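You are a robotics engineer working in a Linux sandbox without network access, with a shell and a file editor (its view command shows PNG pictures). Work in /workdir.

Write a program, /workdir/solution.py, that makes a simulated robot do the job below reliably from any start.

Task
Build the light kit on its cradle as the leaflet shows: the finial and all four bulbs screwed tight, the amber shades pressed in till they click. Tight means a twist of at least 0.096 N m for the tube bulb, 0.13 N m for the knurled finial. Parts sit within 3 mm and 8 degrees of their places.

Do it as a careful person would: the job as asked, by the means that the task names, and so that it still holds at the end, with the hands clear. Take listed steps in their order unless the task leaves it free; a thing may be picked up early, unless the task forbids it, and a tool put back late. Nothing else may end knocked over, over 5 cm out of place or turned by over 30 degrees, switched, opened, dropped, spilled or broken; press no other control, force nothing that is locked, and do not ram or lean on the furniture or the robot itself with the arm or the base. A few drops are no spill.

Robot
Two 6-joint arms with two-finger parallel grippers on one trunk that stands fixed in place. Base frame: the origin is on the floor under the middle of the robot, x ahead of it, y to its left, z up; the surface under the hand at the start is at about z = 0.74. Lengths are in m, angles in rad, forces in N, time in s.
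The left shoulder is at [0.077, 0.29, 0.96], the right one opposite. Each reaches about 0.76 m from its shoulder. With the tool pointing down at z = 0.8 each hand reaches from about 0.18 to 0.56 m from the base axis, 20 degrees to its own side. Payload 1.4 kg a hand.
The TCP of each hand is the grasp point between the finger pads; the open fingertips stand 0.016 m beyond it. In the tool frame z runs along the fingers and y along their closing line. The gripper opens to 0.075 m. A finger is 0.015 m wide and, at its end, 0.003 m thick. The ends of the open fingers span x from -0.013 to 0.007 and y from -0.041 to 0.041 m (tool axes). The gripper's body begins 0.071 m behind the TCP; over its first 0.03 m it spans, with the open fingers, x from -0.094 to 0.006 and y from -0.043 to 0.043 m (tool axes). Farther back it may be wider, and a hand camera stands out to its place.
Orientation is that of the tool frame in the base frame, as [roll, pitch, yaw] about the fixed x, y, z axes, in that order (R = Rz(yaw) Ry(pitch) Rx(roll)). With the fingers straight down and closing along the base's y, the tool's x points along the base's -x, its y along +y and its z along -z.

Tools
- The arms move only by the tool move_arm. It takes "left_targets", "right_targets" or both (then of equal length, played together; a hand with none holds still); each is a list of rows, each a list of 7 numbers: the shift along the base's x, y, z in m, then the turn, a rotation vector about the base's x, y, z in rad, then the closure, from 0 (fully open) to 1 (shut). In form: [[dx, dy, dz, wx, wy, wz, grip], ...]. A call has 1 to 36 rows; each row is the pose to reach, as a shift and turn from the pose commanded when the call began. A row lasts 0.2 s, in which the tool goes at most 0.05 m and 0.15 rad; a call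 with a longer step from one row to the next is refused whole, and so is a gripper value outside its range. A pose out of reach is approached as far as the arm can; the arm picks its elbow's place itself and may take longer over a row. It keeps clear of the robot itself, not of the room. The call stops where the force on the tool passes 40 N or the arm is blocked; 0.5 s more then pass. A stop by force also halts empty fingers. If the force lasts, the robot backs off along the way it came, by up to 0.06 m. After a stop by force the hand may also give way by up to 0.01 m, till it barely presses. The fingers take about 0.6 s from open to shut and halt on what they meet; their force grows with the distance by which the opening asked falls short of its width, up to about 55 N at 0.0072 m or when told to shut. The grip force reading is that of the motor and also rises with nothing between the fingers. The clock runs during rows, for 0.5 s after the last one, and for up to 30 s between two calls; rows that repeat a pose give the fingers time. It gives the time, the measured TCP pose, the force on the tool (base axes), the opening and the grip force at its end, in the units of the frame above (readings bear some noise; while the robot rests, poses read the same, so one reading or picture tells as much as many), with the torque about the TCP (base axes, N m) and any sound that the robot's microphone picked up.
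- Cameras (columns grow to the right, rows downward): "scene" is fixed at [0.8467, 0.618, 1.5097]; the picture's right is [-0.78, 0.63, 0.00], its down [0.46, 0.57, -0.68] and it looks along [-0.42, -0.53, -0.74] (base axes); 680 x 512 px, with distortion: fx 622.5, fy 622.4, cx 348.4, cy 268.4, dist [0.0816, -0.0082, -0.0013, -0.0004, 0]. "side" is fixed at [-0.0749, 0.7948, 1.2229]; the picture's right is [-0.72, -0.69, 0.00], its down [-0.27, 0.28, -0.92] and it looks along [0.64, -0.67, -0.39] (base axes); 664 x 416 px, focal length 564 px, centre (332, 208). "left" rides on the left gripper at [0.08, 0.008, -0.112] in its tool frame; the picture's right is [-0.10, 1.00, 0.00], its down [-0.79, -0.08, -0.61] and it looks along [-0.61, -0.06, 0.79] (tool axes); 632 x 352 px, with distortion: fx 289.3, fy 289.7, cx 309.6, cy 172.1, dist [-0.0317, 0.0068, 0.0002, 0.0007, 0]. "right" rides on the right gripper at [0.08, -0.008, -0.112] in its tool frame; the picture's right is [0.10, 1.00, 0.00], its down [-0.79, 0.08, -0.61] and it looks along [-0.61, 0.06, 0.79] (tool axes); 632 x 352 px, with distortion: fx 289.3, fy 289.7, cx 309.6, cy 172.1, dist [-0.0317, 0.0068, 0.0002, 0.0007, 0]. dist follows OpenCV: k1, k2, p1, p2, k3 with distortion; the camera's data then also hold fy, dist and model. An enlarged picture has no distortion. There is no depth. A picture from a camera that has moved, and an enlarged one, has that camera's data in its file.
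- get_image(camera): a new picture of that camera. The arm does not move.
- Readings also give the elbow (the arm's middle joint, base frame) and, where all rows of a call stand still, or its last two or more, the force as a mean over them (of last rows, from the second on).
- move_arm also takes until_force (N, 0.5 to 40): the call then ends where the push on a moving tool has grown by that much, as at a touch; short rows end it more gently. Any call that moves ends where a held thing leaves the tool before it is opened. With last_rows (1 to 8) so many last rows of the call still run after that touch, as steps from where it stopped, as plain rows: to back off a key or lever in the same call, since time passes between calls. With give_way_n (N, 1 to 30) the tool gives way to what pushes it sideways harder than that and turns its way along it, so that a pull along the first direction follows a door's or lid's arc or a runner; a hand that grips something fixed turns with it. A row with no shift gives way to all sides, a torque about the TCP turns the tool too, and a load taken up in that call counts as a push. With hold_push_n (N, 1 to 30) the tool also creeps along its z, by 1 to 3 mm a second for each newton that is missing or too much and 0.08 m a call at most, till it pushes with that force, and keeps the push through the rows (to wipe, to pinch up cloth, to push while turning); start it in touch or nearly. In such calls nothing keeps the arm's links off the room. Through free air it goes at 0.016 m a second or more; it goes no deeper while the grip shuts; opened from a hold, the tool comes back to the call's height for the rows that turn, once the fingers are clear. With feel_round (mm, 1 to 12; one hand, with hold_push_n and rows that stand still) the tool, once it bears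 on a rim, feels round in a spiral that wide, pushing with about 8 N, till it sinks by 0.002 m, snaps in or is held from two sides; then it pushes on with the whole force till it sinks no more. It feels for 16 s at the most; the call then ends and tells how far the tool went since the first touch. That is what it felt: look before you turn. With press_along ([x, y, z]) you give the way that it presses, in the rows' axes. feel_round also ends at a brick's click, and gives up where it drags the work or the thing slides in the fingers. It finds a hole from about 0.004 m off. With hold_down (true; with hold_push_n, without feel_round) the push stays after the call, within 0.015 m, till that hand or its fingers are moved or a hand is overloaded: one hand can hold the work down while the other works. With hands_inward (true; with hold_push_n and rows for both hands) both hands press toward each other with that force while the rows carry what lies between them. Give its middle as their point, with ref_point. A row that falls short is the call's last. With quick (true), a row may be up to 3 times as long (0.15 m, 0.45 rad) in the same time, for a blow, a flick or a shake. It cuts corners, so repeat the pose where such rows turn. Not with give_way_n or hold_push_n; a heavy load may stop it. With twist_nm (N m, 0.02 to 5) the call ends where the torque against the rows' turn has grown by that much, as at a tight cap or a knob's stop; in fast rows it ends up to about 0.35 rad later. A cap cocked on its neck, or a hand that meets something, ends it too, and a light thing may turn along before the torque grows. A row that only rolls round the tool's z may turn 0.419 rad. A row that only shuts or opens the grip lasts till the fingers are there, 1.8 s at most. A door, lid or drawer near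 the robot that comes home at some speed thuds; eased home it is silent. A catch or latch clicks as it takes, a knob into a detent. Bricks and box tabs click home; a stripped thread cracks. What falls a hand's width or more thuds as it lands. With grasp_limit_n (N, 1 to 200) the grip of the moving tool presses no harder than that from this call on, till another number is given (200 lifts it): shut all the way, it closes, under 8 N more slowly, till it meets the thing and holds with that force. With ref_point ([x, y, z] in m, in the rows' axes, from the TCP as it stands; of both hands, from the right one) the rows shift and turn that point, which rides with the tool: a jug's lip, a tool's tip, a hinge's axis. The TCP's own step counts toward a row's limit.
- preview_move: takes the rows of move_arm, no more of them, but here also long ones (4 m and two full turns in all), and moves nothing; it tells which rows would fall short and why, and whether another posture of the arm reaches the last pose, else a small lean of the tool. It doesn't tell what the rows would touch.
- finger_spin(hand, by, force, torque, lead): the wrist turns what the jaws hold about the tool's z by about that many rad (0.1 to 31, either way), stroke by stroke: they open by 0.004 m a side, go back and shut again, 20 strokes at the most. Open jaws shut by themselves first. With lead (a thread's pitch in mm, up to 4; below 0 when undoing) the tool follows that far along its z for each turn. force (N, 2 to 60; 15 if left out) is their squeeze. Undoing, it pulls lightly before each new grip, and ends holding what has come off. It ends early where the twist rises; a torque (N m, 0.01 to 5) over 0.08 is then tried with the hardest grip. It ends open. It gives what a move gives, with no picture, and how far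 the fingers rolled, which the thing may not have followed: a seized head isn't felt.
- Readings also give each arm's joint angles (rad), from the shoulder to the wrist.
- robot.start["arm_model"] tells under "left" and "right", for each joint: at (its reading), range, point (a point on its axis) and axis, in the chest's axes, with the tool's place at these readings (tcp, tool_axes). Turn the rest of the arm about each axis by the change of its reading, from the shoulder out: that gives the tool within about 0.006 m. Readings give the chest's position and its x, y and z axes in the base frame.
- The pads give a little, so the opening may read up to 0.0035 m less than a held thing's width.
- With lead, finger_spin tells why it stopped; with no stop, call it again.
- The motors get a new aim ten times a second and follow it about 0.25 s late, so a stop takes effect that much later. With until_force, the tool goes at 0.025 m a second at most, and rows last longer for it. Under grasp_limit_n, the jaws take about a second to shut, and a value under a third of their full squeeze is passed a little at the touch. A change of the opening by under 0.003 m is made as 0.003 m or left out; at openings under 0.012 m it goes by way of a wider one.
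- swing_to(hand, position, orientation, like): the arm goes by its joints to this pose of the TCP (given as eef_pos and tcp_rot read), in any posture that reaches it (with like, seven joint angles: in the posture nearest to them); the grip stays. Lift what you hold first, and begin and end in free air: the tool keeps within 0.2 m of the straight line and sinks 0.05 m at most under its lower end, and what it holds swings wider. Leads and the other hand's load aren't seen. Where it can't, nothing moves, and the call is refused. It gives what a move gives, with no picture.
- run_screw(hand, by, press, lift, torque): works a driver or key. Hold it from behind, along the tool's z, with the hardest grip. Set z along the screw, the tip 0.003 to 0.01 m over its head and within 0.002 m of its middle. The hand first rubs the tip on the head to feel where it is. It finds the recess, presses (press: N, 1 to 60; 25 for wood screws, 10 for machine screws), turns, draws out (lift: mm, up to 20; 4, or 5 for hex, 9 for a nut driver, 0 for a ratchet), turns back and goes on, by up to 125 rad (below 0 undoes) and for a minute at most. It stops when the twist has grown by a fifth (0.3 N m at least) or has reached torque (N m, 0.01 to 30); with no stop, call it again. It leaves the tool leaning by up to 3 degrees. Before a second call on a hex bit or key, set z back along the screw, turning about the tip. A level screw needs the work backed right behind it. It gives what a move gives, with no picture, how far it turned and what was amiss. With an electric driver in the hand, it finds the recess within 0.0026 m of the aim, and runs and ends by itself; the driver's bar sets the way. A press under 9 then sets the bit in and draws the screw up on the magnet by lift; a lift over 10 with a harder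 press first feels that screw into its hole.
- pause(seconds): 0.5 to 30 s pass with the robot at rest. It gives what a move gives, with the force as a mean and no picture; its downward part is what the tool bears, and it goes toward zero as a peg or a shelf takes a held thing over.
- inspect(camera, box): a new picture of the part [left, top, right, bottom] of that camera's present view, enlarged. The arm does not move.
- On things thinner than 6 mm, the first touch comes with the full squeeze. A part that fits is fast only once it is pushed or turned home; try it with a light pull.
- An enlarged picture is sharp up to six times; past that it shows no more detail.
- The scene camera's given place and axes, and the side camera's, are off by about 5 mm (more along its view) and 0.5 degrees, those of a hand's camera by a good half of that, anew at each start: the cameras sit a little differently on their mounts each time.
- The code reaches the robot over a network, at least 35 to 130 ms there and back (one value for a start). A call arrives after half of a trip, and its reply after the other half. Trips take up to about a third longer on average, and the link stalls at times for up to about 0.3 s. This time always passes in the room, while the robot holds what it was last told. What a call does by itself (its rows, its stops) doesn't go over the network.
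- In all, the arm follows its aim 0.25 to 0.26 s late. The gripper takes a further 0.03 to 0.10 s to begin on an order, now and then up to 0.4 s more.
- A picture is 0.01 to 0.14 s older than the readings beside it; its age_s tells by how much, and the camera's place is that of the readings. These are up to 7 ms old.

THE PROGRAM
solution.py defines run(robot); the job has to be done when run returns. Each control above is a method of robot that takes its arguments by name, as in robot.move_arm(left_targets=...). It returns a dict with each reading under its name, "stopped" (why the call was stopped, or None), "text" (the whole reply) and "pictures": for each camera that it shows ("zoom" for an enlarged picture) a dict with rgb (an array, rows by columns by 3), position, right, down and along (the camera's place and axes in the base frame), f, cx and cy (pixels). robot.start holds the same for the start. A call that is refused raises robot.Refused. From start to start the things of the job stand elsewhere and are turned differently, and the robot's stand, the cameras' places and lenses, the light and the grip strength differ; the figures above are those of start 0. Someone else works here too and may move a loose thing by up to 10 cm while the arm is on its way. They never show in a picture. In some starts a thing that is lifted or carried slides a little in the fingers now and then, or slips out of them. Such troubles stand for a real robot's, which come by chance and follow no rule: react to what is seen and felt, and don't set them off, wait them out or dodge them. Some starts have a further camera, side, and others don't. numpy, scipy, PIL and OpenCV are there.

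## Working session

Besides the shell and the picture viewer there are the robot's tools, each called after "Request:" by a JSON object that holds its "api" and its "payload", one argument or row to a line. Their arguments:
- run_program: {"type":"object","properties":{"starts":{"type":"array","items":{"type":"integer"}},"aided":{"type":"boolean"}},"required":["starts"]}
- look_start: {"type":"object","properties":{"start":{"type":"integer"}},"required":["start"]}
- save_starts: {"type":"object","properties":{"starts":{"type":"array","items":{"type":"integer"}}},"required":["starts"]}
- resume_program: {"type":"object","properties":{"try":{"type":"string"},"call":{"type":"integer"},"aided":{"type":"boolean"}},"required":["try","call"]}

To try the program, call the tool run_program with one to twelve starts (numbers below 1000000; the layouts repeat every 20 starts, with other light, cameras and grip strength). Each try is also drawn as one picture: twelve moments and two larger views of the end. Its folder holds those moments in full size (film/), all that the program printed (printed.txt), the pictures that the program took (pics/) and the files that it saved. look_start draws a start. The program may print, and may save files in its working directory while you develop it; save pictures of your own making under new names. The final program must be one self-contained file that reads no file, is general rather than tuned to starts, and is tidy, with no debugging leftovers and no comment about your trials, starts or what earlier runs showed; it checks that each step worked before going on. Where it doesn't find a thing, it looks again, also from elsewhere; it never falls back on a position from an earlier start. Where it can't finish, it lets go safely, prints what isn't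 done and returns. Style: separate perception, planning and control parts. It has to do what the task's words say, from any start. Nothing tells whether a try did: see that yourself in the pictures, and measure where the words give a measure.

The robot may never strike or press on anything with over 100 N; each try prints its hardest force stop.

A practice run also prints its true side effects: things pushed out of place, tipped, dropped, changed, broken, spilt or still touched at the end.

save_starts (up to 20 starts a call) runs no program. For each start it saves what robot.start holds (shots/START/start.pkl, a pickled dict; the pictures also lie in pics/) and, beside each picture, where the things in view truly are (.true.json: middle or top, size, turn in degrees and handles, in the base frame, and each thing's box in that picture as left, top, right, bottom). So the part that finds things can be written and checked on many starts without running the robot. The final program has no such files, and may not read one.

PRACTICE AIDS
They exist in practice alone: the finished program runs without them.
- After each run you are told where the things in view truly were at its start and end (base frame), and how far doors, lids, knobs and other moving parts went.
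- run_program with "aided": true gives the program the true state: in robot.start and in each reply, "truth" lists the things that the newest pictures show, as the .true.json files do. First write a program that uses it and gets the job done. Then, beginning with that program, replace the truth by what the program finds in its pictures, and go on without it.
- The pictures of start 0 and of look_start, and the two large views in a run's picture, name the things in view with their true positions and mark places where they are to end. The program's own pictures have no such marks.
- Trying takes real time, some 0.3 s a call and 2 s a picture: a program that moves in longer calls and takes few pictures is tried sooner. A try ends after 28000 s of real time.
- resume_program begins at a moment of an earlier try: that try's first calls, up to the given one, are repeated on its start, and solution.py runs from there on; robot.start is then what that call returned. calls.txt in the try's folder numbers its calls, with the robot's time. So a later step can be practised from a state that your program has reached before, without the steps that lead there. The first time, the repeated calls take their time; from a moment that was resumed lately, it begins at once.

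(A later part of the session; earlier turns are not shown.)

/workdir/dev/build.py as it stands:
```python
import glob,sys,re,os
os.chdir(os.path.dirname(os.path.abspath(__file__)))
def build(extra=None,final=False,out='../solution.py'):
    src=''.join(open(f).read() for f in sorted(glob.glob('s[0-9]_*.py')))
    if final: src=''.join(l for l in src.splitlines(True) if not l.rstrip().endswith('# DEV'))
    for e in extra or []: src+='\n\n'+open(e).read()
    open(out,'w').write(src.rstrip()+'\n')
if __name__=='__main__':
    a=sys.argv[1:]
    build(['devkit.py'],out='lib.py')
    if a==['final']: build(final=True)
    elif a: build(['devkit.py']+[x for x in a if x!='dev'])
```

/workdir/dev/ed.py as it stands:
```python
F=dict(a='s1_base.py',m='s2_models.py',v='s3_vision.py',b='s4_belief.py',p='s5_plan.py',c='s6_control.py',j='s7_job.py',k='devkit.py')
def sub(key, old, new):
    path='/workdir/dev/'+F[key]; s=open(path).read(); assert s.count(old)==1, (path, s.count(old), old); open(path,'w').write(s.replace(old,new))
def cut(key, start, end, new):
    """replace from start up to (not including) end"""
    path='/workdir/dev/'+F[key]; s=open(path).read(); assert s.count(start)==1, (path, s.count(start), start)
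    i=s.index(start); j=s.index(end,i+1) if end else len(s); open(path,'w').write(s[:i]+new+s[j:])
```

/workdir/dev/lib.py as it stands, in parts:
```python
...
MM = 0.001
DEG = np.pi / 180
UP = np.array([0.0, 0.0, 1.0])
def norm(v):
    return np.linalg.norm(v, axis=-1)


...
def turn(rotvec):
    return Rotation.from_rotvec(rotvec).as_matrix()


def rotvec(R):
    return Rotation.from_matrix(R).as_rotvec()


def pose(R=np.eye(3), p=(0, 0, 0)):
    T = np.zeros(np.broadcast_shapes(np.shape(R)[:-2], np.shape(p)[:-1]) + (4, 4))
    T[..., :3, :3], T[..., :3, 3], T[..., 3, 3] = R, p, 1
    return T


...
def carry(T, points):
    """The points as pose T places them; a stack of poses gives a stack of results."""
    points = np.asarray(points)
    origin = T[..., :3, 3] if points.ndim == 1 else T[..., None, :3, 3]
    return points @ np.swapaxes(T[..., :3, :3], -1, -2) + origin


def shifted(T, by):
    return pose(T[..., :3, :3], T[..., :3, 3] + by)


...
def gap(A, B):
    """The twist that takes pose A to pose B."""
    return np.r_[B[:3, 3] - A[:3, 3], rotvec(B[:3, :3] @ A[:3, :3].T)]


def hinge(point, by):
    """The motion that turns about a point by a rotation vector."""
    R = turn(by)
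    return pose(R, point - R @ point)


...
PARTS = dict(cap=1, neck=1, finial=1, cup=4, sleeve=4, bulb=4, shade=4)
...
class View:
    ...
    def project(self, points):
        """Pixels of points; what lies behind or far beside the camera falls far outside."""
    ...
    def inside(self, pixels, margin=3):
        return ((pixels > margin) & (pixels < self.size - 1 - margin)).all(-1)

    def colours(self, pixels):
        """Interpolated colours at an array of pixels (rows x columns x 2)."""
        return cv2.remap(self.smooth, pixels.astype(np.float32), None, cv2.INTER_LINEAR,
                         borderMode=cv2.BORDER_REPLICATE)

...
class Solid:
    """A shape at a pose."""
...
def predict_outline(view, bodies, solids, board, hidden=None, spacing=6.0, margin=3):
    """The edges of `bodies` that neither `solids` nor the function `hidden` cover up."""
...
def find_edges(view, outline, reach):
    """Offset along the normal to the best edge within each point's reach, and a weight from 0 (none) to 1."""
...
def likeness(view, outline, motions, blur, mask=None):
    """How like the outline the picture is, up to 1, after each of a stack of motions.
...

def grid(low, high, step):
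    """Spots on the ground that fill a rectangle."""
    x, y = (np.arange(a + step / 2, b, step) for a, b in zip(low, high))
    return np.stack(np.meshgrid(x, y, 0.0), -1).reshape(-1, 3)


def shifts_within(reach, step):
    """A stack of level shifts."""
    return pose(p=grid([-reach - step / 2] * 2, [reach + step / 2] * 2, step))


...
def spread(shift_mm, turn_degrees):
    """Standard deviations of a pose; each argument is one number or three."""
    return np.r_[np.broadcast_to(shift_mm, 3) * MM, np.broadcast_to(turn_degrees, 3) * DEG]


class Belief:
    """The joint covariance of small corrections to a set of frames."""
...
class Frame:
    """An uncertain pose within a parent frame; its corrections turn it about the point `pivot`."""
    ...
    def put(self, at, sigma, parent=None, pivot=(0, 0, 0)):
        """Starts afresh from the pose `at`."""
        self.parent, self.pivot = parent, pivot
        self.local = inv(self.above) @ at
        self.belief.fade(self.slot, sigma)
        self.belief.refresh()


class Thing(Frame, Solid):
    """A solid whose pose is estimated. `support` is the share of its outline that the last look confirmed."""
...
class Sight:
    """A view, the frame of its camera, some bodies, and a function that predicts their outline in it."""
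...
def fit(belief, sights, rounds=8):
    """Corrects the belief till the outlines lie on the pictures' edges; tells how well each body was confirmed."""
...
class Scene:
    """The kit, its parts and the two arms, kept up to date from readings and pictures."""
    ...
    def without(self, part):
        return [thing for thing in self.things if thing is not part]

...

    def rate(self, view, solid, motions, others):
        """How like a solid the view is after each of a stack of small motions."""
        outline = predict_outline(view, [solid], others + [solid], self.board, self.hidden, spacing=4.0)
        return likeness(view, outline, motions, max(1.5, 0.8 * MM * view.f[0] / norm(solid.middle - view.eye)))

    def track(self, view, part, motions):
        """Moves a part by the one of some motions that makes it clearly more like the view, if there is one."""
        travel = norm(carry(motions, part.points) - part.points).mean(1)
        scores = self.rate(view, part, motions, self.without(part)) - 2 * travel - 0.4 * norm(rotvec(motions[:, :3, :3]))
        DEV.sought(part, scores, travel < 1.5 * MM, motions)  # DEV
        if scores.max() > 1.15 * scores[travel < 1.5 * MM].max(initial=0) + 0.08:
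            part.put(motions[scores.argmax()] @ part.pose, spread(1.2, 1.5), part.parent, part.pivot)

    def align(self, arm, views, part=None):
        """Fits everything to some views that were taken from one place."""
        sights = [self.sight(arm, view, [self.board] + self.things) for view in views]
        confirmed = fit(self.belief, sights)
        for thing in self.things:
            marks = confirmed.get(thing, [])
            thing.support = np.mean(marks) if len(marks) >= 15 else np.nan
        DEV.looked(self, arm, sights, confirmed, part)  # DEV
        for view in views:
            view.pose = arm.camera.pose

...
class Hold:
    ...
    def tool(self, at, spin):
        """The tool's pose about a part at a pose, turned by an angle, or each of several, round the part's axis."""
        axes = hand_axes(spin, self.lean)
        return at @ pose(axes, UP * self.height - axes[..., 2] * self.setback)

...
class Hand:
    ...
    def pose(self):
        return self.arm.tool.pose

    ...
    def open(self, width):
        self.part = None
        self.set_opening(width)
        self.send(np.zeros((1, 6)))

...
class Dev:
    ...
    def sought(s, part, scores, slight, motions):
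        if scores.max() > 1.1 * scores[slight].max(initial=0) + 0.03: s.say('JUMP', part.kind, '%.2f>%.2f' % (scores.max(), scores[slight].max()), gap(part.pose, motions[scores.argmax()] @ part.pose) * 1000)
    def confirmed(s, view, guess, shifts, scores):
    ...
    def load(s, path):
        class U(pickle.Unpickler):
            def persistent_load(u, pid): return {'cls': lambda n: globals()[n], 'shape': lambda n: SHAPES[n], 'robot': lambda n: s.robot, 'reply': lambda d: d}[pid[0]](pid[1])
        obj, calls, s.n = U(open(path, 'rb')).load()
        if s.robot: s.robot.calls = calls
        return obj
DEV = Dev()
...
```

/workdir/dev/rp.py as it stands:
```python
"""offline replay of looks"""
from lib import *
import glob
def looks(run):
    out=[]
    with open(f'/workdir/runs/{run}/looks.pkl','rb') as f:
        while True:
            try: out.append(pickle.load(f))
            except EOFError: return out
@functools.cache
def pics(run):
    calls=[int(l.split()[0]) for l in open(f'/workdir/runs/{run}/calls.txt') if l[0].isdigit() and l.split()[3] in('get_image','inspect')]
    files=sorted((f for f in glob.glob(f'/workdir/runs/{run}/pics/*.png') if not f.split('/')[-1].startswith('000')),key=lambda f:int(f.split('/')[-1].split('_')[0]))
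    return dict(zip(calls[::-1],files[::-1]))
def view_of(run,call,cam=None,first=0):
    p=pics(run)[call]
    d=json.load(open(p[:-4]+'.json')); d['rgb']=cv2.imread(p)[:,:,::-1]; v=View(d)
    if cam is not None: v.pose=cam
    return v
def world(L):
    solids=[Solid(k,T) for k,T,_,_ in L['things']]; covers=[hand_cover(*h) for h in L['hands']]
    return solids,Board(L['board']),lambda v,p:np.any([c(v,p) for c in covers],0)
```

```bash
cd /workdir/dev; python3 - <<'EOF'
from ed import *
sub('v','''def grid(low, high, step):''','''def sharpness(view, outline, motions, blur, clear):
    """How well edges of any brightness run along the outline, up to 1, after each of a stack of motions.

    Edges count more where the hue changes (toward amber, into a `clear` thing) and where the motions move them.
    """
    if not len(outline):
        return np.zeros(len(motions))
    pixels = view.project(carry(motions, outline.points))
    across, along = blur * outline.normals, blur * outline.normals[:, ::-1] * (1, -1)
    before, after, left, right = (view.colours(pixels + offset) for offset in (-across, across, -along, along))
    tint, expected = np.log((after + 15) / (before + 15)), np.log1p(outline.step / (outline.before + 15))
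    if clear:
        hue = np.maximum(0.7 * (tint[..., 0] - tint[..., 2]) * np.sign(expected[:, 0] - expected[:, 2]), 0)
    else:
        hue = norm(tint - tint.mean(2, keepdims=True)) + 0.04
    size = norm(after - before)
    merit = np.maximum(size - 2 * norm(right - left), 0) / (size + 15) * (0.2 + 0.8 * hue / (hue + 0.08))
    travel = pixels - pixels.mean(0)
    moving = np.abs((travel * outline.normals).sum(2)).sum(0) / (norm(travel).sum(0) + 1e-9)
    crowding = np.maximum(1 - norm(outline.pixels[:, None] - outline.pixels) / 4, 0).sum(1)
    weight = view.inside(pixels) * (0.3 + 0.7 * moving) / crowding
    return (merit * weight).sum(1) / (weight.sum(1) + 10)


def grid(low, high, step):''')
cut('b','    def rate(self','    def align','''    def rate(self, view, solid, motions, others):
        """How well a view shows a solid after each of a stack of motions."""
        blur, scores = max(1.5, 0.5 * MM * view.f[0] / norm(solid.middle - view.eye)), np.zeros(len(motions))
        strides = np.round((carry(motions, solid.middle) - solid.middle) / (9 * MM)) * 9 * MM
        for stride in np.unique(strides, axis=0):
            own, near = (strides == stride).all(1), Solid(solid.kind, shifted(solid.pose, stride))
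            outline = predict_outline(view, [near], others + [near], self.board, self.hidden, spacing=4.0)
            scores[own] = sharpness(view, outline, motions[own] @ pose(p=-stride), blur, solid.shape.clear)
        return scores

    def track(self, view, part, motions):
        """Moves a part by the one of some motions after which the view shows it clearly better, if there is one."""
        travel = norm(carry(motions, part.points) - part.points).mean(1)
        scores = self.rate(view, part, motions, self.without(part)) - travel - 0.15 * norm(rotvec(motions[:, :3, :3]))
        DEV.sought(part, scores, travel < 1.5 * MM, motions)  # DEV
        if scores.max() > scores[travel < 1.5 * MM].max() + 0.03:
            part.put(motions[scores.argmax()] @ part.pose, spread(1.2, 1.5), part.parent, part.pivot)

''')
EOF
python3 build.py; cat > t2.py <<'EOF'
from rp import *
rng=np.random.default_rng(0); out=[]
class S: pass
def old(sc,view,solid,motions,others):
    o=predict_outline(view,[solid],others+[solid],sc.board,sc.hidden,spacing=4.)
    return likeness(view,o,motions,max(1.5,.8*MM*view.f[0]/norm(solid.middle-view.eye)))
for st in ((1,7,15),(17,18,19))[int(sys.argv[1])]:
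    run=f'023_start{st}'
    for L in looks(run):
        if L['part'] is None: continue
        k,T,held,sup=L['things'][L['part']]
        if k not in PARTS or len(L['calls'])<2 or not sup>.35 or (st==17 and L['n']>=232): continue
        v=view_of(run,L['calls'][0],L['cam']); solids,board,hid=world(L); part=solids[L['part']]; others=[s for s in solids if s is not part]
        sc=S(); sc.board=board; sc.hidden=hid; tool=L['hands'][L['arm']=='right'][0]
        mode='held' if held else 'mounted' if T[2,3]>.03 else 'loose'
        for disp in (0,1):
            d={'held':UP*rng.uniform(5,28),'mounted':-UP*rng.uniform(4,20),'loose':turn(UP*rng.uniform(0,7))@(rng.uniform(3,7),0,0)}[mode]*MM*disp
            b=Solid(k,shifted(T,d))
            M={'held':lambda:np.array([hinge(tool[:3,3],tool[:3,1]*t*DEG)@pose(p=-UP*s*MM) for t in range(-18,19,2) for s in range(-6,33)]),'mounted':lambda:pose(p=np.outer(np.arange(-8,30,.5)*MM,UP)),'loose':lambda:shifts_within(8*MM,MM)}[mode]()
            travel=norm(carry(M,b.points)-b.points).mean(1); err=norm(carry(M,b.points)-part.points).mean(1); r=[]
            t0=time.time(); s=Scene.rate(sc,v,b,M,others)-travel-.15*norm(rotvec(M[:,:3,:3])); t0=time.time()-t0
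            r+=[err[s.argmax()] if s.max()>s[travel<1.5*MM].max()+.03 else norm(d)]
            s2=old(sc,v,b,M,others)-2*travel-.4*norm(rotvec(M[:,:3,:3]))
            r+=[err[s2.argmax()] if s2.max()>1.15*s2[travel<1.5*MM].max()+.08 else norm(d)]
            out.append((run,L['n'],k,mode,disp,*r,t0,s[err<2*MM].max()))
pickle.dump(out,open(f'../tmp/hs{sys.argv[1]}.pkl','wb'))
EOF
export OMP_NUM_THREADS=1; time (python3 t2.py 0 & python3 t2.py 1; wait); cat > t3.py <<'EOF'
import pickle,numpy as np
D=sum([pickle.load(open(f'../tmp/hs{i}.pkl','rb')) for i in(0,1)],[])
for mode in ('held','mounted','loose'):
    print(mode,'%.2fs'%np.mean([d[7] for d in D if d[3]==mode]))
    for k in 'cap neck finial cup sleeve bulb shade'.split():
        R=[np.array([d[5:7] for d in D if d[2]==k and d[3]==mode and d[4]==x]) for x in (0,1)]
        if len(R[0]): print('  ',k,len(R[0]),'false jumps new/old',(R[0]>.003).sum(0),'missed',(R[1]>.003).sum(0),'peak',np.percentile([d[8] for d in D if d[2]==k and d[3]==mode],[0,10,50]).round(2))
print([(d[0][9:],d[1],d[2],d[3],d[4],round(d[5]*1000)) for d in D if d[5]>.003][:40])
EOF
python3 t3.py
```

```text
held 0.13s
   cap 18 false jumps new/old [0 0] missed [0 6] peak [0.2  0.21 0.24]
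   neck 18 false jumps new/old [0 0] missed [1 3] peak [0.24 0.25 0.27]
   finial 18 false jumps new/old [0 0] missed [0 5] peak [0.21 0.24 0.28]
   cup 80 false jumps new/old [0 0] missed [0 8] peak [0.25 0.35 0.4 ]
   sleeve 76 false jumps new/old [0 0] missed [ 0 17] peak [0.14 0.2  0.27]
   bulb 52 false jumps new/old [0 0] missed [ 4 36] peak [0.12 0.17 0.22]
   shade 106 false jumps new/old [10  0] missed [ 7 83] peak [0.12 0.17 0.22]
mounted 0.04s
   cap 6 false jumps new/old [0 0] missed [0 3] peak [0.17 0.19 0.24]
   neck 6 false jumps new/old [0 0] missed [0 6] peak [0.22 0.24 0.29]
   finial 88 false jumps new/old [0 0] missed [ 0 51] peak [0.19 0.22 0.28]
   cup 24 false jumps new/old [0 0] missed [0 0] peak [0.31 0.31 0.35]
   sleeve 22 false jumps new/old [0 0] missed [ 0 21] peak [0.22 0.27 0.33]
   bulb 170 false jumps new/old [0 0] missed [  1 144] peak [0.12 0.2  0.26]
   shade 60 false jumps new/old [0 0] missed [ 0 35] peak [0.12 0.16 0.2 ]
loose 0.07s
   cap 12 false jumps new/old [0 0] missed [0 0] peak [0.4  0.4  0.45]
   neck 12 false jumps new/old [0 0] missed [0 3] peak [0.25 0.27 0.29]
   finial 12 false jumps new/old [0 0] missed [0 4] peak [0.22 0.24 0.26]
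   cup 61 false jumps new/old [0 0] missed [1 5] peak [0.33 0.37 0.42]
   sleeve 44 false jumps new/old [0 0] missed [0 0] peak [0.3  0.33 0.39]
   bulb 32 false jumps new/old [0 0] missed [ 2 12] peak [0.25 0.27 0.35]
   shade 39 false jumps new/old [1 0] missed [ 4 20] peak [0.15 0.17 0.29]
[('1', 151, 'bulb', 'held', 1, 3), ('1', 220, 'shade', 'loose', 1, 3), ('7', 37, 'neck', 'held', 1, 4), ('15', 188, 'shade', 'held', 0, 3), ('15', 189, 'shade', 'held', 0, 3), ('15', 190, 'shade', 'held', 0, 3), ('15', 190, 'shade', 'held', 1, 4), ('15', 191, 'shade', 'held', 0, 3), ('15', 191, 'shade', 'held', 1, 4), ('15', 192, 'shade', 'held', 0, 3), ('15', 192, 'shade', 'held', 1, 3), ('15', 193, 'shade', 'held', 0, 3), ('15', 193, 'shade', 'held', 1, 3), ('15', 195, 'shade', 'held', 0, 3), ('17', 121, 'bulb', 'loose', 1, 4), ('17', 124, 'bulb', 'held', 1, 3), ('17', 140, 'bulb', 'held', 1, 3), ('17', 142, 'bulb', 'held', 1, 3), ('17', 189, 'shade', 'loose', 1, 3), ('17', 190, 'shade', 'loose', 1, 3), ('17', 207, 'shade', 'held', 1, 5), ('17', 224, 'shade', 'held', 1, 4), ('19', 65, 'cup', 'loose', 1, 3), ('19', 118, 'bulb', 'loose', 1, 3), ('19', 123, 'bulb', 'mounted', 1, 16), ('19', 194, 'shade', 'held', 0, 5), ('19', 208, 'shade', 'loose', 0, 5), ('19', 208, 'shade', 'loose', 1, 7), ('19', 212, 'shade', 'held', 0, 4), ('19', 212, 'shade', 'held', 1, 4), ('19', 215, 'shade', 'held', 0, 4)]
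real	1m54.227s
user	3m8.244s
sys	0m2.955s
```

```bash
cd /workdir/dev
cat > t4.py <<'EOF'
from rp import *
class S: pass
ims=[]
for st,n in ((19,194),(19,212),(15,190)):
    run=f'023_start{st}'; L=[l for l in looks(run) if l['n']==n][0]
    v=view_of(run,L['calls'][0],L['cam']); solids,board,hid=world(L); part=solids[L['part']]; others=[s for s in solids if s is not part]
    sc=S(); sc.board=board; sc.hidden=hid; tool=L['hands'][L['arm']=='right'][0]
    M=np.array([hinge(tool[:3,3],tool[:3,1]*t*DEG)@pose(p=-UP*s*MM) for t in range(-18,19,2) for s in range(-6,33)])
    travel=norm(carry(M,part.points)-part.points).mean(1); s=Scene.rate(sc,v,part,M,others)-travel-.15*norm(rotvec(M[:,:3,:3]))
    print(st,n,s.max(),s[travel<1.5*MM].max(),gap(part.pose,M[s.argmax()]@part.pose)*1000)
    row=[]
    for so in (part,Solid('shade',M[s.argmax()]@part.pose)):
        o=predict_outline(v,[so],others+[so],board,hid,spacing=6.)
        im=cv2.resize(v.rgb.astype(np.uint8),None,fx=2.5,fy=2.5,interpolation=cv2.INTER_CUBIC)
        for p in o.pixels: cv2.circle(im,tuple(((p+.5)*2.5).astype(int).tolist()),1,(255,0,0),-1)
        row.append(im[:620,560:1000])
    ims.append(np.vstack(row))
cv2.imwrite('../tmp/a.png',np.hstack(ims)[:,:,::-1])
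EOF
python3 t4.py
```

```text
19 194 0.25239462254174866 0.22176932793746873 [-4.81  2.19  2.23 28.9  63.54 -0.74]
19 212 0.2586085939701785 0.21912065780550063 [-4.83  2.18  1.18 28.7  63.64 -0.64]
15 190 0.2687307598026828 0.13574724617415396 [ 0.  0. -3.  0.  0.  0.]
```

View /workdir/tmp/a.png

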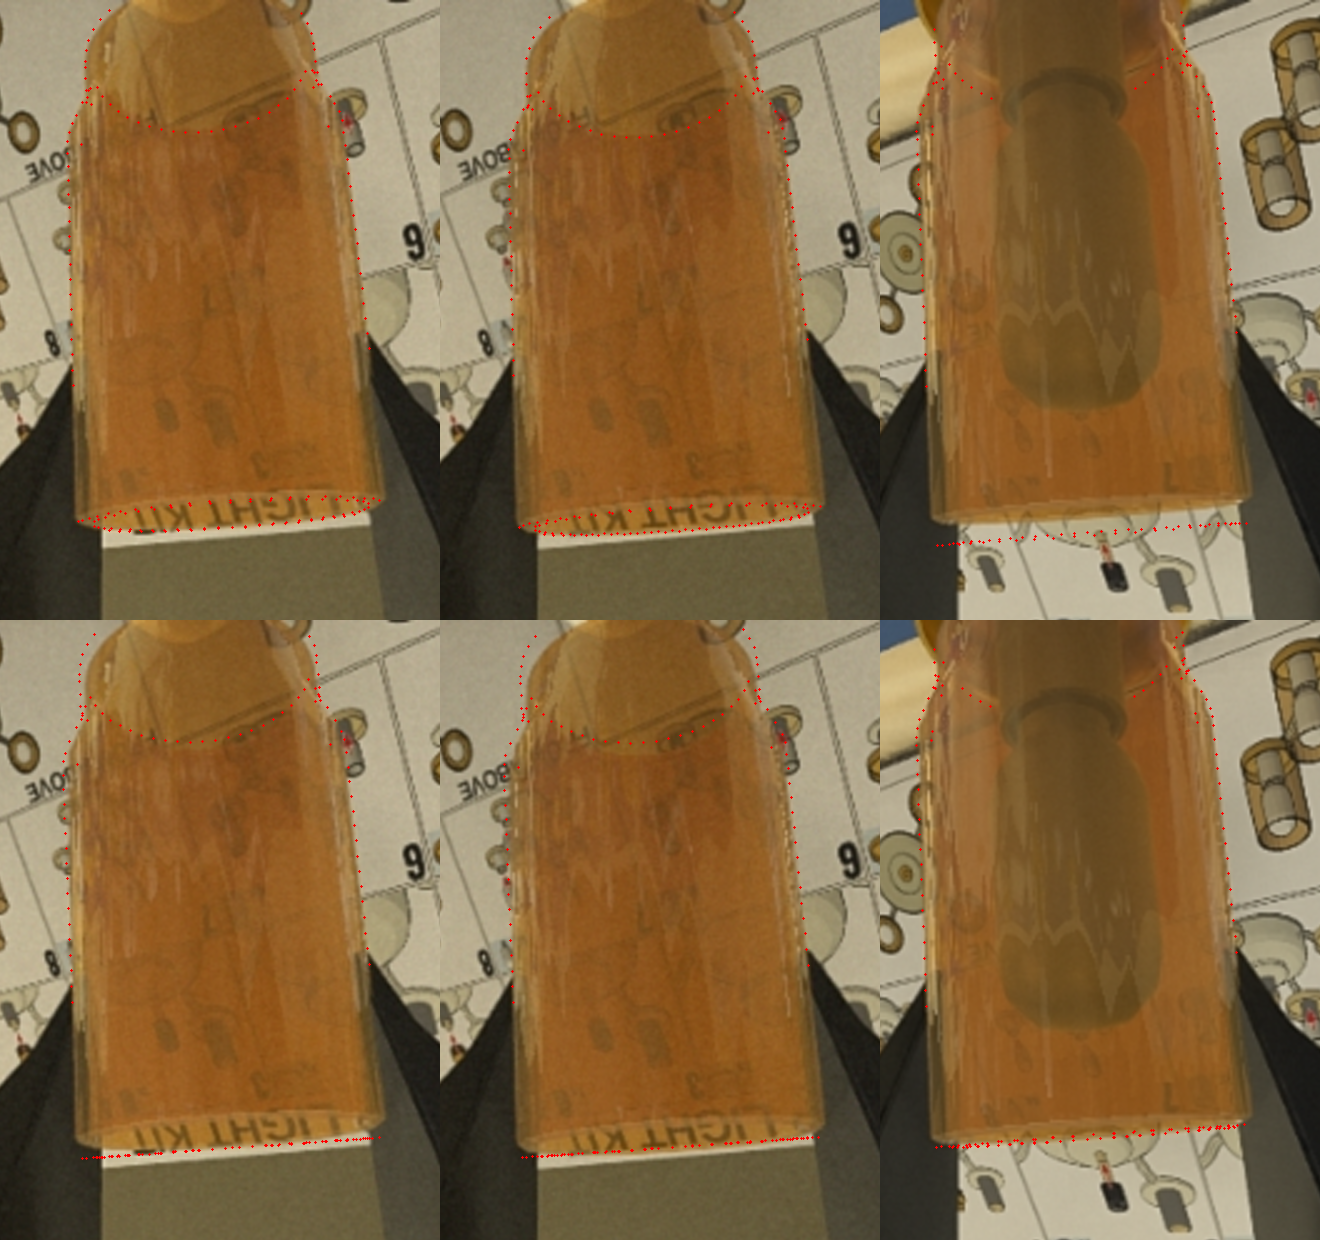

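```bash
cd /workdir/dev; cat > t4.py <<'EOF'
from rp import *
class S: pass
ims=[]
for st,n in ((15,188),(15,190)):
    run=f'023_start{st}'; L=[l for l in looks(run) if l['n']==n][0]
    solids,board,hid=world(L); part=solids[L['part']]; others=[s for s in solids if s is not part]
    B=Belief(); cam=Frame(B,None,L['cam'],spread(.01,.01)); th=Thing(B,'shade',shifted(part.pose,-UP*3*MM),spread(1.2,1.5)); th.pivot=UP*.078
    vs=[view_of(run,c,L['cam']) for c in L['calls']]
    sights=[Sight(v,cam,[th],lambda s:predict_outline(s,[th],others+[th],board,hid)) for v in vs]
    p0=th.pose; c=fit(B,sights); print(gap(p0,th.pose)*1000,c[th].mean(),gap(part.pose,th.pose)*1000)
    v=vs[1]; row=[]
    for T in (p0,th.pose):
        so=Solid('shade',T); o=predict_outline(v,[so],others+[so],board,hid); off,w=find_edges(v,o,np.full(len(o),6.))
        im=cv2.resize(v.rgb.astype(np.uint8),None,fx=2,fy=2,interpolation=cv2.INTER_CUBIC)
        for p,nn,f,ww in zip(o.pixels,o.normals,off,w):
            q=lambda p:tuple(((p+.5)*2).astype(int).tolist())
            cv2.circle(im,q(p),1,(255,0,0),-1)
            if ww>.3: cv2.circle(im,q(p+f*nn),1,(0,0,255),-1)
        row.append(im[:560,420:860])
    ims.append(np.vstack(row))
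cv2.imwrite('../tmp/a.png',np.hstack(ims)[:,:,::-1])
EOF
python3 t4.py; sed -n 314,332p ../runs/023_start15/log.txt | cut -c1-150
```

```text
[0.37 0.08 0.1  4.75 2.12 0.07] 0.865439346704595 [ 0.37  0.08 -2.9   4.75  2.12  0.07]
[ 0.16  0.07 -0.13  7.01 10.81 -0.02] 0.8601256641495761 [ 0.16  0.07 -3.13  7.01 10.81 -0.02]
[1025 1408s] seen #185 shade [ 69.8 270.3  -0.2] tilt [-0.1 -0.1] sup 0.71
[1029 1412s] seen #186 shade [ 69.7 270.4  -0.1] tilt [-0.1 -0. ] sup 0.85
[1029 1412s] line [-1.77 -2.96 -1.46 -0.64  2.04 -5.76]
[1038 1420s] held #187 shade [ 61.8 268.1  29.9] tilt [1.4 0.2] sup 0.87
[1040 1423s] JUMP shade 0.28>0.19 [ 0.05 -0.04 -3.    0.    0.    0.  ]
[1048 1429s] over #189 shade [ 74.7  73.4 152.7] tilt [-0.4  0.2] sup 0.73
[1051 1435s] down #189 shade [73.5 74.6 69.3] tilt [0.1 0. ] sup 0.73
[1054 1435s] JUMP shade 0.30>0.25 [-0.02  0.01 -3.    0.    0.    0.  ]
[1060 1441s] over #191 shade [73.9 74.2 64.2] tilt [ 0.3 -0. ] sup 0.55
[1061 1443s] l 3 rows [ 78.76  73.97 138.08] F [0.4 0.5 0.7] T [-0.06  0.01 -0.02] w 56.8 g 41 {'until_force': 4} stopped in row 3 (left hand): the fo
[1062 1444s] l 2 rows [ 78.75  73.67 137.98] F [-0.6  0.2  0.3] T [-0.04  0.    0.02] w 56.8 g 41 {'until_force': 4} stopped in row 1 (left hand): the
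[1062 1444s] down #191 shade [81.2 73.6 62.2] tilt [-1.8  0.2] sup 0.55
[1075 1454s] unsettled [ 0.07 -0.76  1.3  -2.45 -1.69 -3.43] [-1.2   0.62 -6.33  4.32 21.32  7.56]
[1075 1454s] over #193 shade [74.  75.2 62.7] tilt [ 0.1 -0.1] sup 0.54
[1076 1455s] l 2 rows [ 78.67  74.18 137.92] F [-0.4 -0.3  0. ] T [ 0.04 -0.01  0.01] w 56.8 g 41 {'until_force': 4} stopped in row 2 (left hand): the
[1077 1456s] l 2 rows [ 77.72  73.84 137.89] F [ 1.3  0.4 -0.5] T [ 0.02  0.   -0.03] w 56.8 g 41 {'until_force': 4} stopped in row 2 (left hand): the
[1077 1456s] down #193 shade [79.4 73.9 61.7] tilt [-1.1  0. ] sup 0.54
[1082 1459s] JUMP shade 0.30>0.24 [-0.05 -0.   -3.    0.    0.    0.  ]
[1084 1461s] over #195 shade [74.7 74.6 64.8] tilt [0.2 0. ] sup 0.48
```

```bash
cd /workdir/dev; python3 - <<'EOF'
from ed import *
sub('v','''    """How well edges of any brightness run along the outline, up to 1, after each of a stack of motions.

    Edges count more where the hue changes (toward amber, into a `clear` thing) and where the motions move them.
    """
    if not len(outline):
        return np.zeros(len(motions))
''','''    """How many points of the outline lie on edges of any brightness after each of a stack of motions; and of how many.

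    Edges count more where the hue changes (toward amber, into a `clear` thing) and where the motions move them.
    """
    if not len(outline):
        return 0, 0
''')
sub('v','    return (merit * weight).sum(1) / (weight.sum(1) + 10)','    return (merit * weight).sum(1), weight.sum(1)')
cut('b','    def rate(self','    def track','''    def rate(self, view, solid, motions, others):
        """How well a view shows a solid, up to 1, after each of a stack of motions; about 0.08 is mere chance."""
        blur = max(1.5, 0.5 * MM * view.f[0] / norm(solid.middle - view.eye))
        strides = np.round((carry(motions, solid.middle) - solid.middle) / (9 * MM)) * 9 * MM
        hits, points = np.zeros((2, len(motions)))
        for stride in np.unique(strides, axis=0):
            own, near = (strides == stride).all(1), Solid(solid.kind, shifted(solid.pose, stride))
            outline = predict_outline(view, [near], others + [near], self.board, self.hidden, spacing=4.0)
            hits[own], points[own] = sharpness(view, outline, motions[own] @ pose(p=-stride), blur, solid.shape.clear)
        return 0.08 + (hits - 0.08 * points) / (points.max() + 10)

''')
sub('b','- travel - 0.15 * norm(rotvec','- travel - 0.3 * norm(rotvec')
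sub('k','if scores.max() > 1.1 * scores[slight].max(initial=0) + 0.03:','if scores.max() > scores[slight].max() + 0.03:')
EOF
python3 build.py; sed -i 's/-travel-.15\*/-travel-.3*/; s/s2=old(sc,v,b,M,others)/s2=0*travel/' t2.py; export OMP_NUM_THREADS=1; (python3 t2.py 0 & python3 t2.py 1; wait); python3 t3.py
```

```text
held 0.12s
   cap 18 false jumps new/old [0 0] missed [ 0 18] peak [0.19 0.2  0.24]
   neck 18 false jumps new/old [0 0] missed [ 0 18] peak [0.21 0.22 0.24]
   finial 18 false jumps new/old [0 0] missed [ 0 18] peak [0.22 0.22 0.26]
   cup 80 false jumps new/old [0 0] missed [ 0 80] peak [0.18 0.28 0.36]
   sleeve 76 false jumps new/old [0 0] missed [ 0 76] peak [0.13 0.17 0.25]
   bulb 52 false jumps new/old [0 0] missed [ 1 52] peak [0.13 0.16 0.2 ]
   shade 106 false jumps new/old [6 0] missed [  6 106] peak [0.12 0.16 0.21]
mounted 0.03s
   cap 6 false jumps new/old [0 0] missed [0 6] peak [0.13 0.17 0.21]
   neck 6 false jumps new/old [0 0] missed [0 6] peak [0.19 0.21 0.29]
   finial 88 false jumps new/old [0 0] missed [ 0 88] peak [0.21 0.23 0.29]
   cup 24 false jumps new/old [0 0] missed [ 0 24] peak [0.28 0.3  0.35]
   sleeve 22 false jumps new/old [0 0] missed [ 0 22] peak [0.23 0.26 0.33]
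   bulb 170 false jumps new/old [0 0] missed [  1 170] peak [0.13 0.2  0.25]
   shade 60 false jumps new/old [0 0] missed [ 0 60] peak [0.13 0.16 0.19]
loose 0.06s
   cap 12 false jumps new/old [0 0] missed [ 0 12] peak [0.38 0.39 0.42]
   neck 12 false jumps new/old [0 0] missed [ 0 12] peak [0.26 0.28 0.31]
   finial 12 false jumps new/old [0 0] missed [ 0 12] peak [0.24 0.24 0.27]
   cup 61 false jumps new/old [0 0] missed [ 1 61] peak [0.28 0.33 0.39]
   sleeve 44 false jumps new/old [0 0] missed [ 0 44] peak [0.29 0.32 0.39]
   bulb 32 false jumps new/old [0 0] missed [ 2 32] peak [0.23 0.24 0.33]
   shade 39 false jumps new/old [1 0] missed [ 5 39] peak [0.15 0.18 0.29]
[('1', 151, 'bulb', 'held', 1, 3), ('1', 220, 'shade', 'loose', 1, 3), ('15', 188, 'shade', 'held', 0, 3), ('15', 190, 'shade', 'held', 0, 5), ('15', 190, 'shade', 'held', 1, 4), ('15', 191, 'shade', 'held', 0, 3), ('15', 191, 'shade', 'held', 1, 4), ('15', 192, 'shade', 'held', 0, 3), ('15', 192, 'shade', 'held', 1, 3), ('15', 193, 'shade', 'held', 0, 3), ('15', 193, 'shade', 'held', 1, 3), ('15', 195, 'shade', 'held', 0, 3), ('17', 121, 'bulb', 'loose', 1, 4), ('17', 189, 'shade', 'loose', 1, 3), ('17', 190, 'shade', 'loose', 1, 3), ('17', 207, 'shade', 'held', 1, 5), ('19', 65, 'cup', 'loose', 1, 3), ('19', 118, 'bulb', 'loose', 1, 3), ('19', 123, 'bulb', 'mounted', 1, 16), ('19', 208, 'shade', 'loose', 0, 5), ('19', 208, 'shade', 'loose', 1, 5), ('19', 209, 'shade', 'loose', 1, 4), ('19', 212, 'shade', 'held', 1, 4)]
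```

```bash
cd /workdir; for s in 1 15 17 19; do echo "== $s"; grep -E "(over|down) #[0-9]+ shade|PLAN .* shade" runs/023_start$s/log.txt | sed -E 's/^\[[0-9]+ [0-9]+s\] //; s/ +/ /g; s/\[ /[/g; s/ shade / /; s/ sup .*//; s/#[0-9]+ //; s/tilt //; s/PLAN /\n/; s/ c[0-9.]+ [0-9.]+//' | tr '\n' ' ' | sed -E 's/(far|near) (left|right)/\n&/g' | cut -c1-700; echo; done
```

```text
== 1
 
far right left [70. 271.] [45. -30. -20. -50. -20.] over [74.6 -74.4 151.1] [-0. 0.1] down [76.5 -74. 75. ] [-0.6 0.1] over [74.3 -73.7 64. ] [0.1 0. ] down [75. -74. 50.6] [-0.3 0.1]  
far right left [75. -74.] [40. -20. -20. -65. -20.]  
far left left [-25. 270.] [40. 15. -25. -45. -20.] over [75.3 74.3 150.7] [-0.2 -0.1] down [74.8 74.3 72.3] [-0.2 0.1] over [73.6 74.3 63.3] [0.1 0.1] down [75. 75.5 49.9] [-0.1 0.1]  
far left left [75. 74.] [35. -20. -20. -65. 50.]  
near right left [-25. 175.] [20. 5. -30. -95. 35.]  
near right left [-35. 149.] [20. 15. -30. -95. 35.] over [-75.1 -73.6 153.3] [0.3 -0. ] down [-74.6 -75.1 70. ] [0.1 0. ] over [-74.7 -74.9 61.8] [-0. 0.1] down [-74.2 -74.6 49.7] [-0.3 0.2]  
near right left [-74. -74.] [15. -30. -30. -140. 80.]  
near left left [70. 175.] [35. -20. -10. -90. 65.] over [-74.7 74.5 150.8] [-0.3 -0.2] down [-74.7 73. 71.9] [-0.4 0.3] over [-75.2 74.1 63.1] [0.2 0. ] down [-73.5 74.7 50.2] [0.2 0. ]  
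near left left [-74. 75.] [5. -10. -10. -125. 105.] 

== 15
 
far right left [-25. 270.] [50. 10. -20. -60. -20.] over [75.1 -73.6 151. ] [-0.1 -0.2] down [72.8 -73.9 72.2] [-0.1 0. ] over [74.5 -73.2 62.7] [0.1 -0.1] down [74.4 -74. 49.7] [-0.2 0. ]  
far right left [74. -74.] [45. -20. -20. -70. -20.]  
far left left [70. 270.] [45. 15. -20. -50. -20.] over [74.7 73.4 152.7] [-0.4 0.2] down [73.5 74.6 69.3] [0.1 0. ] over [73.9 74.2 64.2] [0.3 -0. ] down [81.2 73.6 62.2] [-1.8 0.2] over [74. 75.2 62.7] [0.1 -0.1] down [79.4 73.9 61.7] [-1.1 0. ] over [74.7 74.6 64.8] [0.2 0. ] down [83.3 73. 60. ] [-2. 0.4] over [73.4 74.1 63.9] [0.2 0. ] down [75.6 74.5 50.1] [-0.2 -0.1]  
far left left [75. 74.] [35. -20. -20. -60. 50.]  
near right left [-25. 175.] [25. 5. -30. -95. 40.] over [-74.3 -74.8 150.2] [0.1 0.2] down [-73.5 -75.1 72.6] [0.1 0.1] over [-75. -73.6 66.7] [-0. -0.3] down [-72.7 -73.4 50.7] [-0.5 0.1]  
near right left [-74. -74.] [15. -30. -30. -140. 80.]  
near left left [70. 175.] [35. -5. -10. -90. 65.] over [-75.4 74.5 148.6] [0.3 -0.1] down [-73.3 74.7 71.7] [-0.2 0.1] over [-75.4 74.6 62.5] [0.3 -0. ] down [-72.4 73.7 50.3] [-0.2 0.1]  
near left left [-74. 74.] [5. -10. -10. -130. 100.] 

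== 17
 
far right left [69. 271.] [45. -30. -25. -50. -20.]  
far right left [-26. 271.] [50. 10. -25. -65. -20.] over [74.5 -75.2 153.7] [-0.3 0.2] down [73.9 -74.6 70.5] [-0. 0.1] over [74.1 -74.4 62.4] [0. -0.1] down [81.1 -77. 58.7] [-1.4 0.5] over [74. -74.5 65.3] [-0.2 0.1] down [78. -75.9 59. ] [-0.9 0.4] over [74.6 -74. 65.9] [-0.3 0.2] down [73.5 -74.9 50.4] [-0.3 0.2]  
far right left [74. -74.] [40. -25. -25. -70. -20.]  
far left left [61. 260.] [40. 10. -25. -50. -20.] over [74.3 74.4 153.3] [-0.3 -0.1] down [74.9 73.9 69.3] [0.1 -0. ] over [73.8 73.8 62. ] [0.2 -0. ] down [77.9 71.5 57.9] [-1. 0.4] over [74.7 74.6 62.5] [-0.1 0.2] down [76. 74. 50.5] [-0.3 0.2]  
far left left [75. 74.] [35. -20. -20. -70. 55.]  
near right left [-25. 175.] [20. 5. -30. -100. 35.] over [-74.6 -74.2 151.2] [-0.1 0. ] down [-73.9 -74.1 70.3] [-0.1 0.1] over [-75. -73.7 62.9] [0.1 -0. ] down [-71.1 -76.5 57.1] [-0.8 0.4] over [-75. -73.8 66.5] [0.6 -0.4] down [-74.8 -75.6 49.5] [-0.4 0.2]  
near right left [-74. -74.] [15. -30. -30. -135. 85.]  
near left left [69. 176.] [35. -5. -10. -95. 65.] over [69.4 176.2 7.4] [-0.2 0. ] down [70.1 176.4 -6.5] [-0.3 -0.1] over [70.3 176.3 7. ] [-0.4 -0.1] down [69.8 174.9 -2.5] [-0.5 0.3]  
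near left left [69. 176.] [35. -5. -10. -95. 65.] 

== 19
 
far right left [70. 270.] [45. -30. -25. -55. -20.] over [74.4 -74.6 151. ] [-0. -0.] down [74.2 -75.7 70.8] [-0. 0.1] over [73.9 -75.1 63.3] [-0. 0.1] down [75.3 -74.2 49.6] [0. -0.]  
far right left [74. -75.] [40. -25. -20. -70. -20.]  
far left left [-25. 270.] [40. 15. -25. -50. -20.] over [74.2 74.5 150.8] [0. 0.] down [75.3 74.6 68.7] [0. 0.2] over [74.2 74.5 62.2] [0.1 -0.1] down [82.5 74.6 58.4] [-2. 0.4] over [73.5 72.9 64.6] [0.1 0.3] down [79.2 72.6 58.5] [-1. 0.5] over [74.2 74.7 65.5] [-0.1 0. ] down [78.7 73.9 58.3] [-1.1 0.2] over [74.4 73.6 63.6] [-0.1 -0.1] down [78.4 73.8 57.9] [-1.4 0.2] over [74.8 74.9 64.9] [-0.1 0. ] down [74.7 73.8 57.8] [-0.1 0.2] over [-25.2 269.7 3.1] [0. 0.] down [-21.8 272. 2.6] [-0.6 -0.4]  
far left left [-25. 270.] [40. 15. -25. -50. -20.] over [74.6 74.9 153.5] [-0.3 0. ] down [75.9 74.7 73.8] [-0.2 0. ] over [73.4 74.1 61.6] [0.1 0.1] down [75.2 73.2 49.7] [-0.2 0.1]  
far left left [75. 74.] [35. -20. -20. -70. -15.]  
near right left [-25. 175.] [20. 5. -30. -100. 40.] over [-74.5 -74.2 153.6] [0.3 0.2] down [-73.8 -74.2 70.1] [0. 0.2] over [-74.4 -74.5 62.3] [-0.1 -0. ] down [-73.9 -74.4 48.7] [-0.1 -0. ]  
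near right left [-74. -74.] [15. -30. -30. -140. 80.]  
near left left [70. 175.] [35. -20. -10. -90. 65.] over [-75.2 74. 149.1] [0.1 -0. ] down [-75.8 74.8 73. ] [0.3 -0. ] over [-75.4 74.2 63.8] [0.3 -0.1] down [-73.2 74.3 49.4] [-0.1 -0.1]  
near left left [-74. 74.] [0. -10. -10. -130. 105.] 
```

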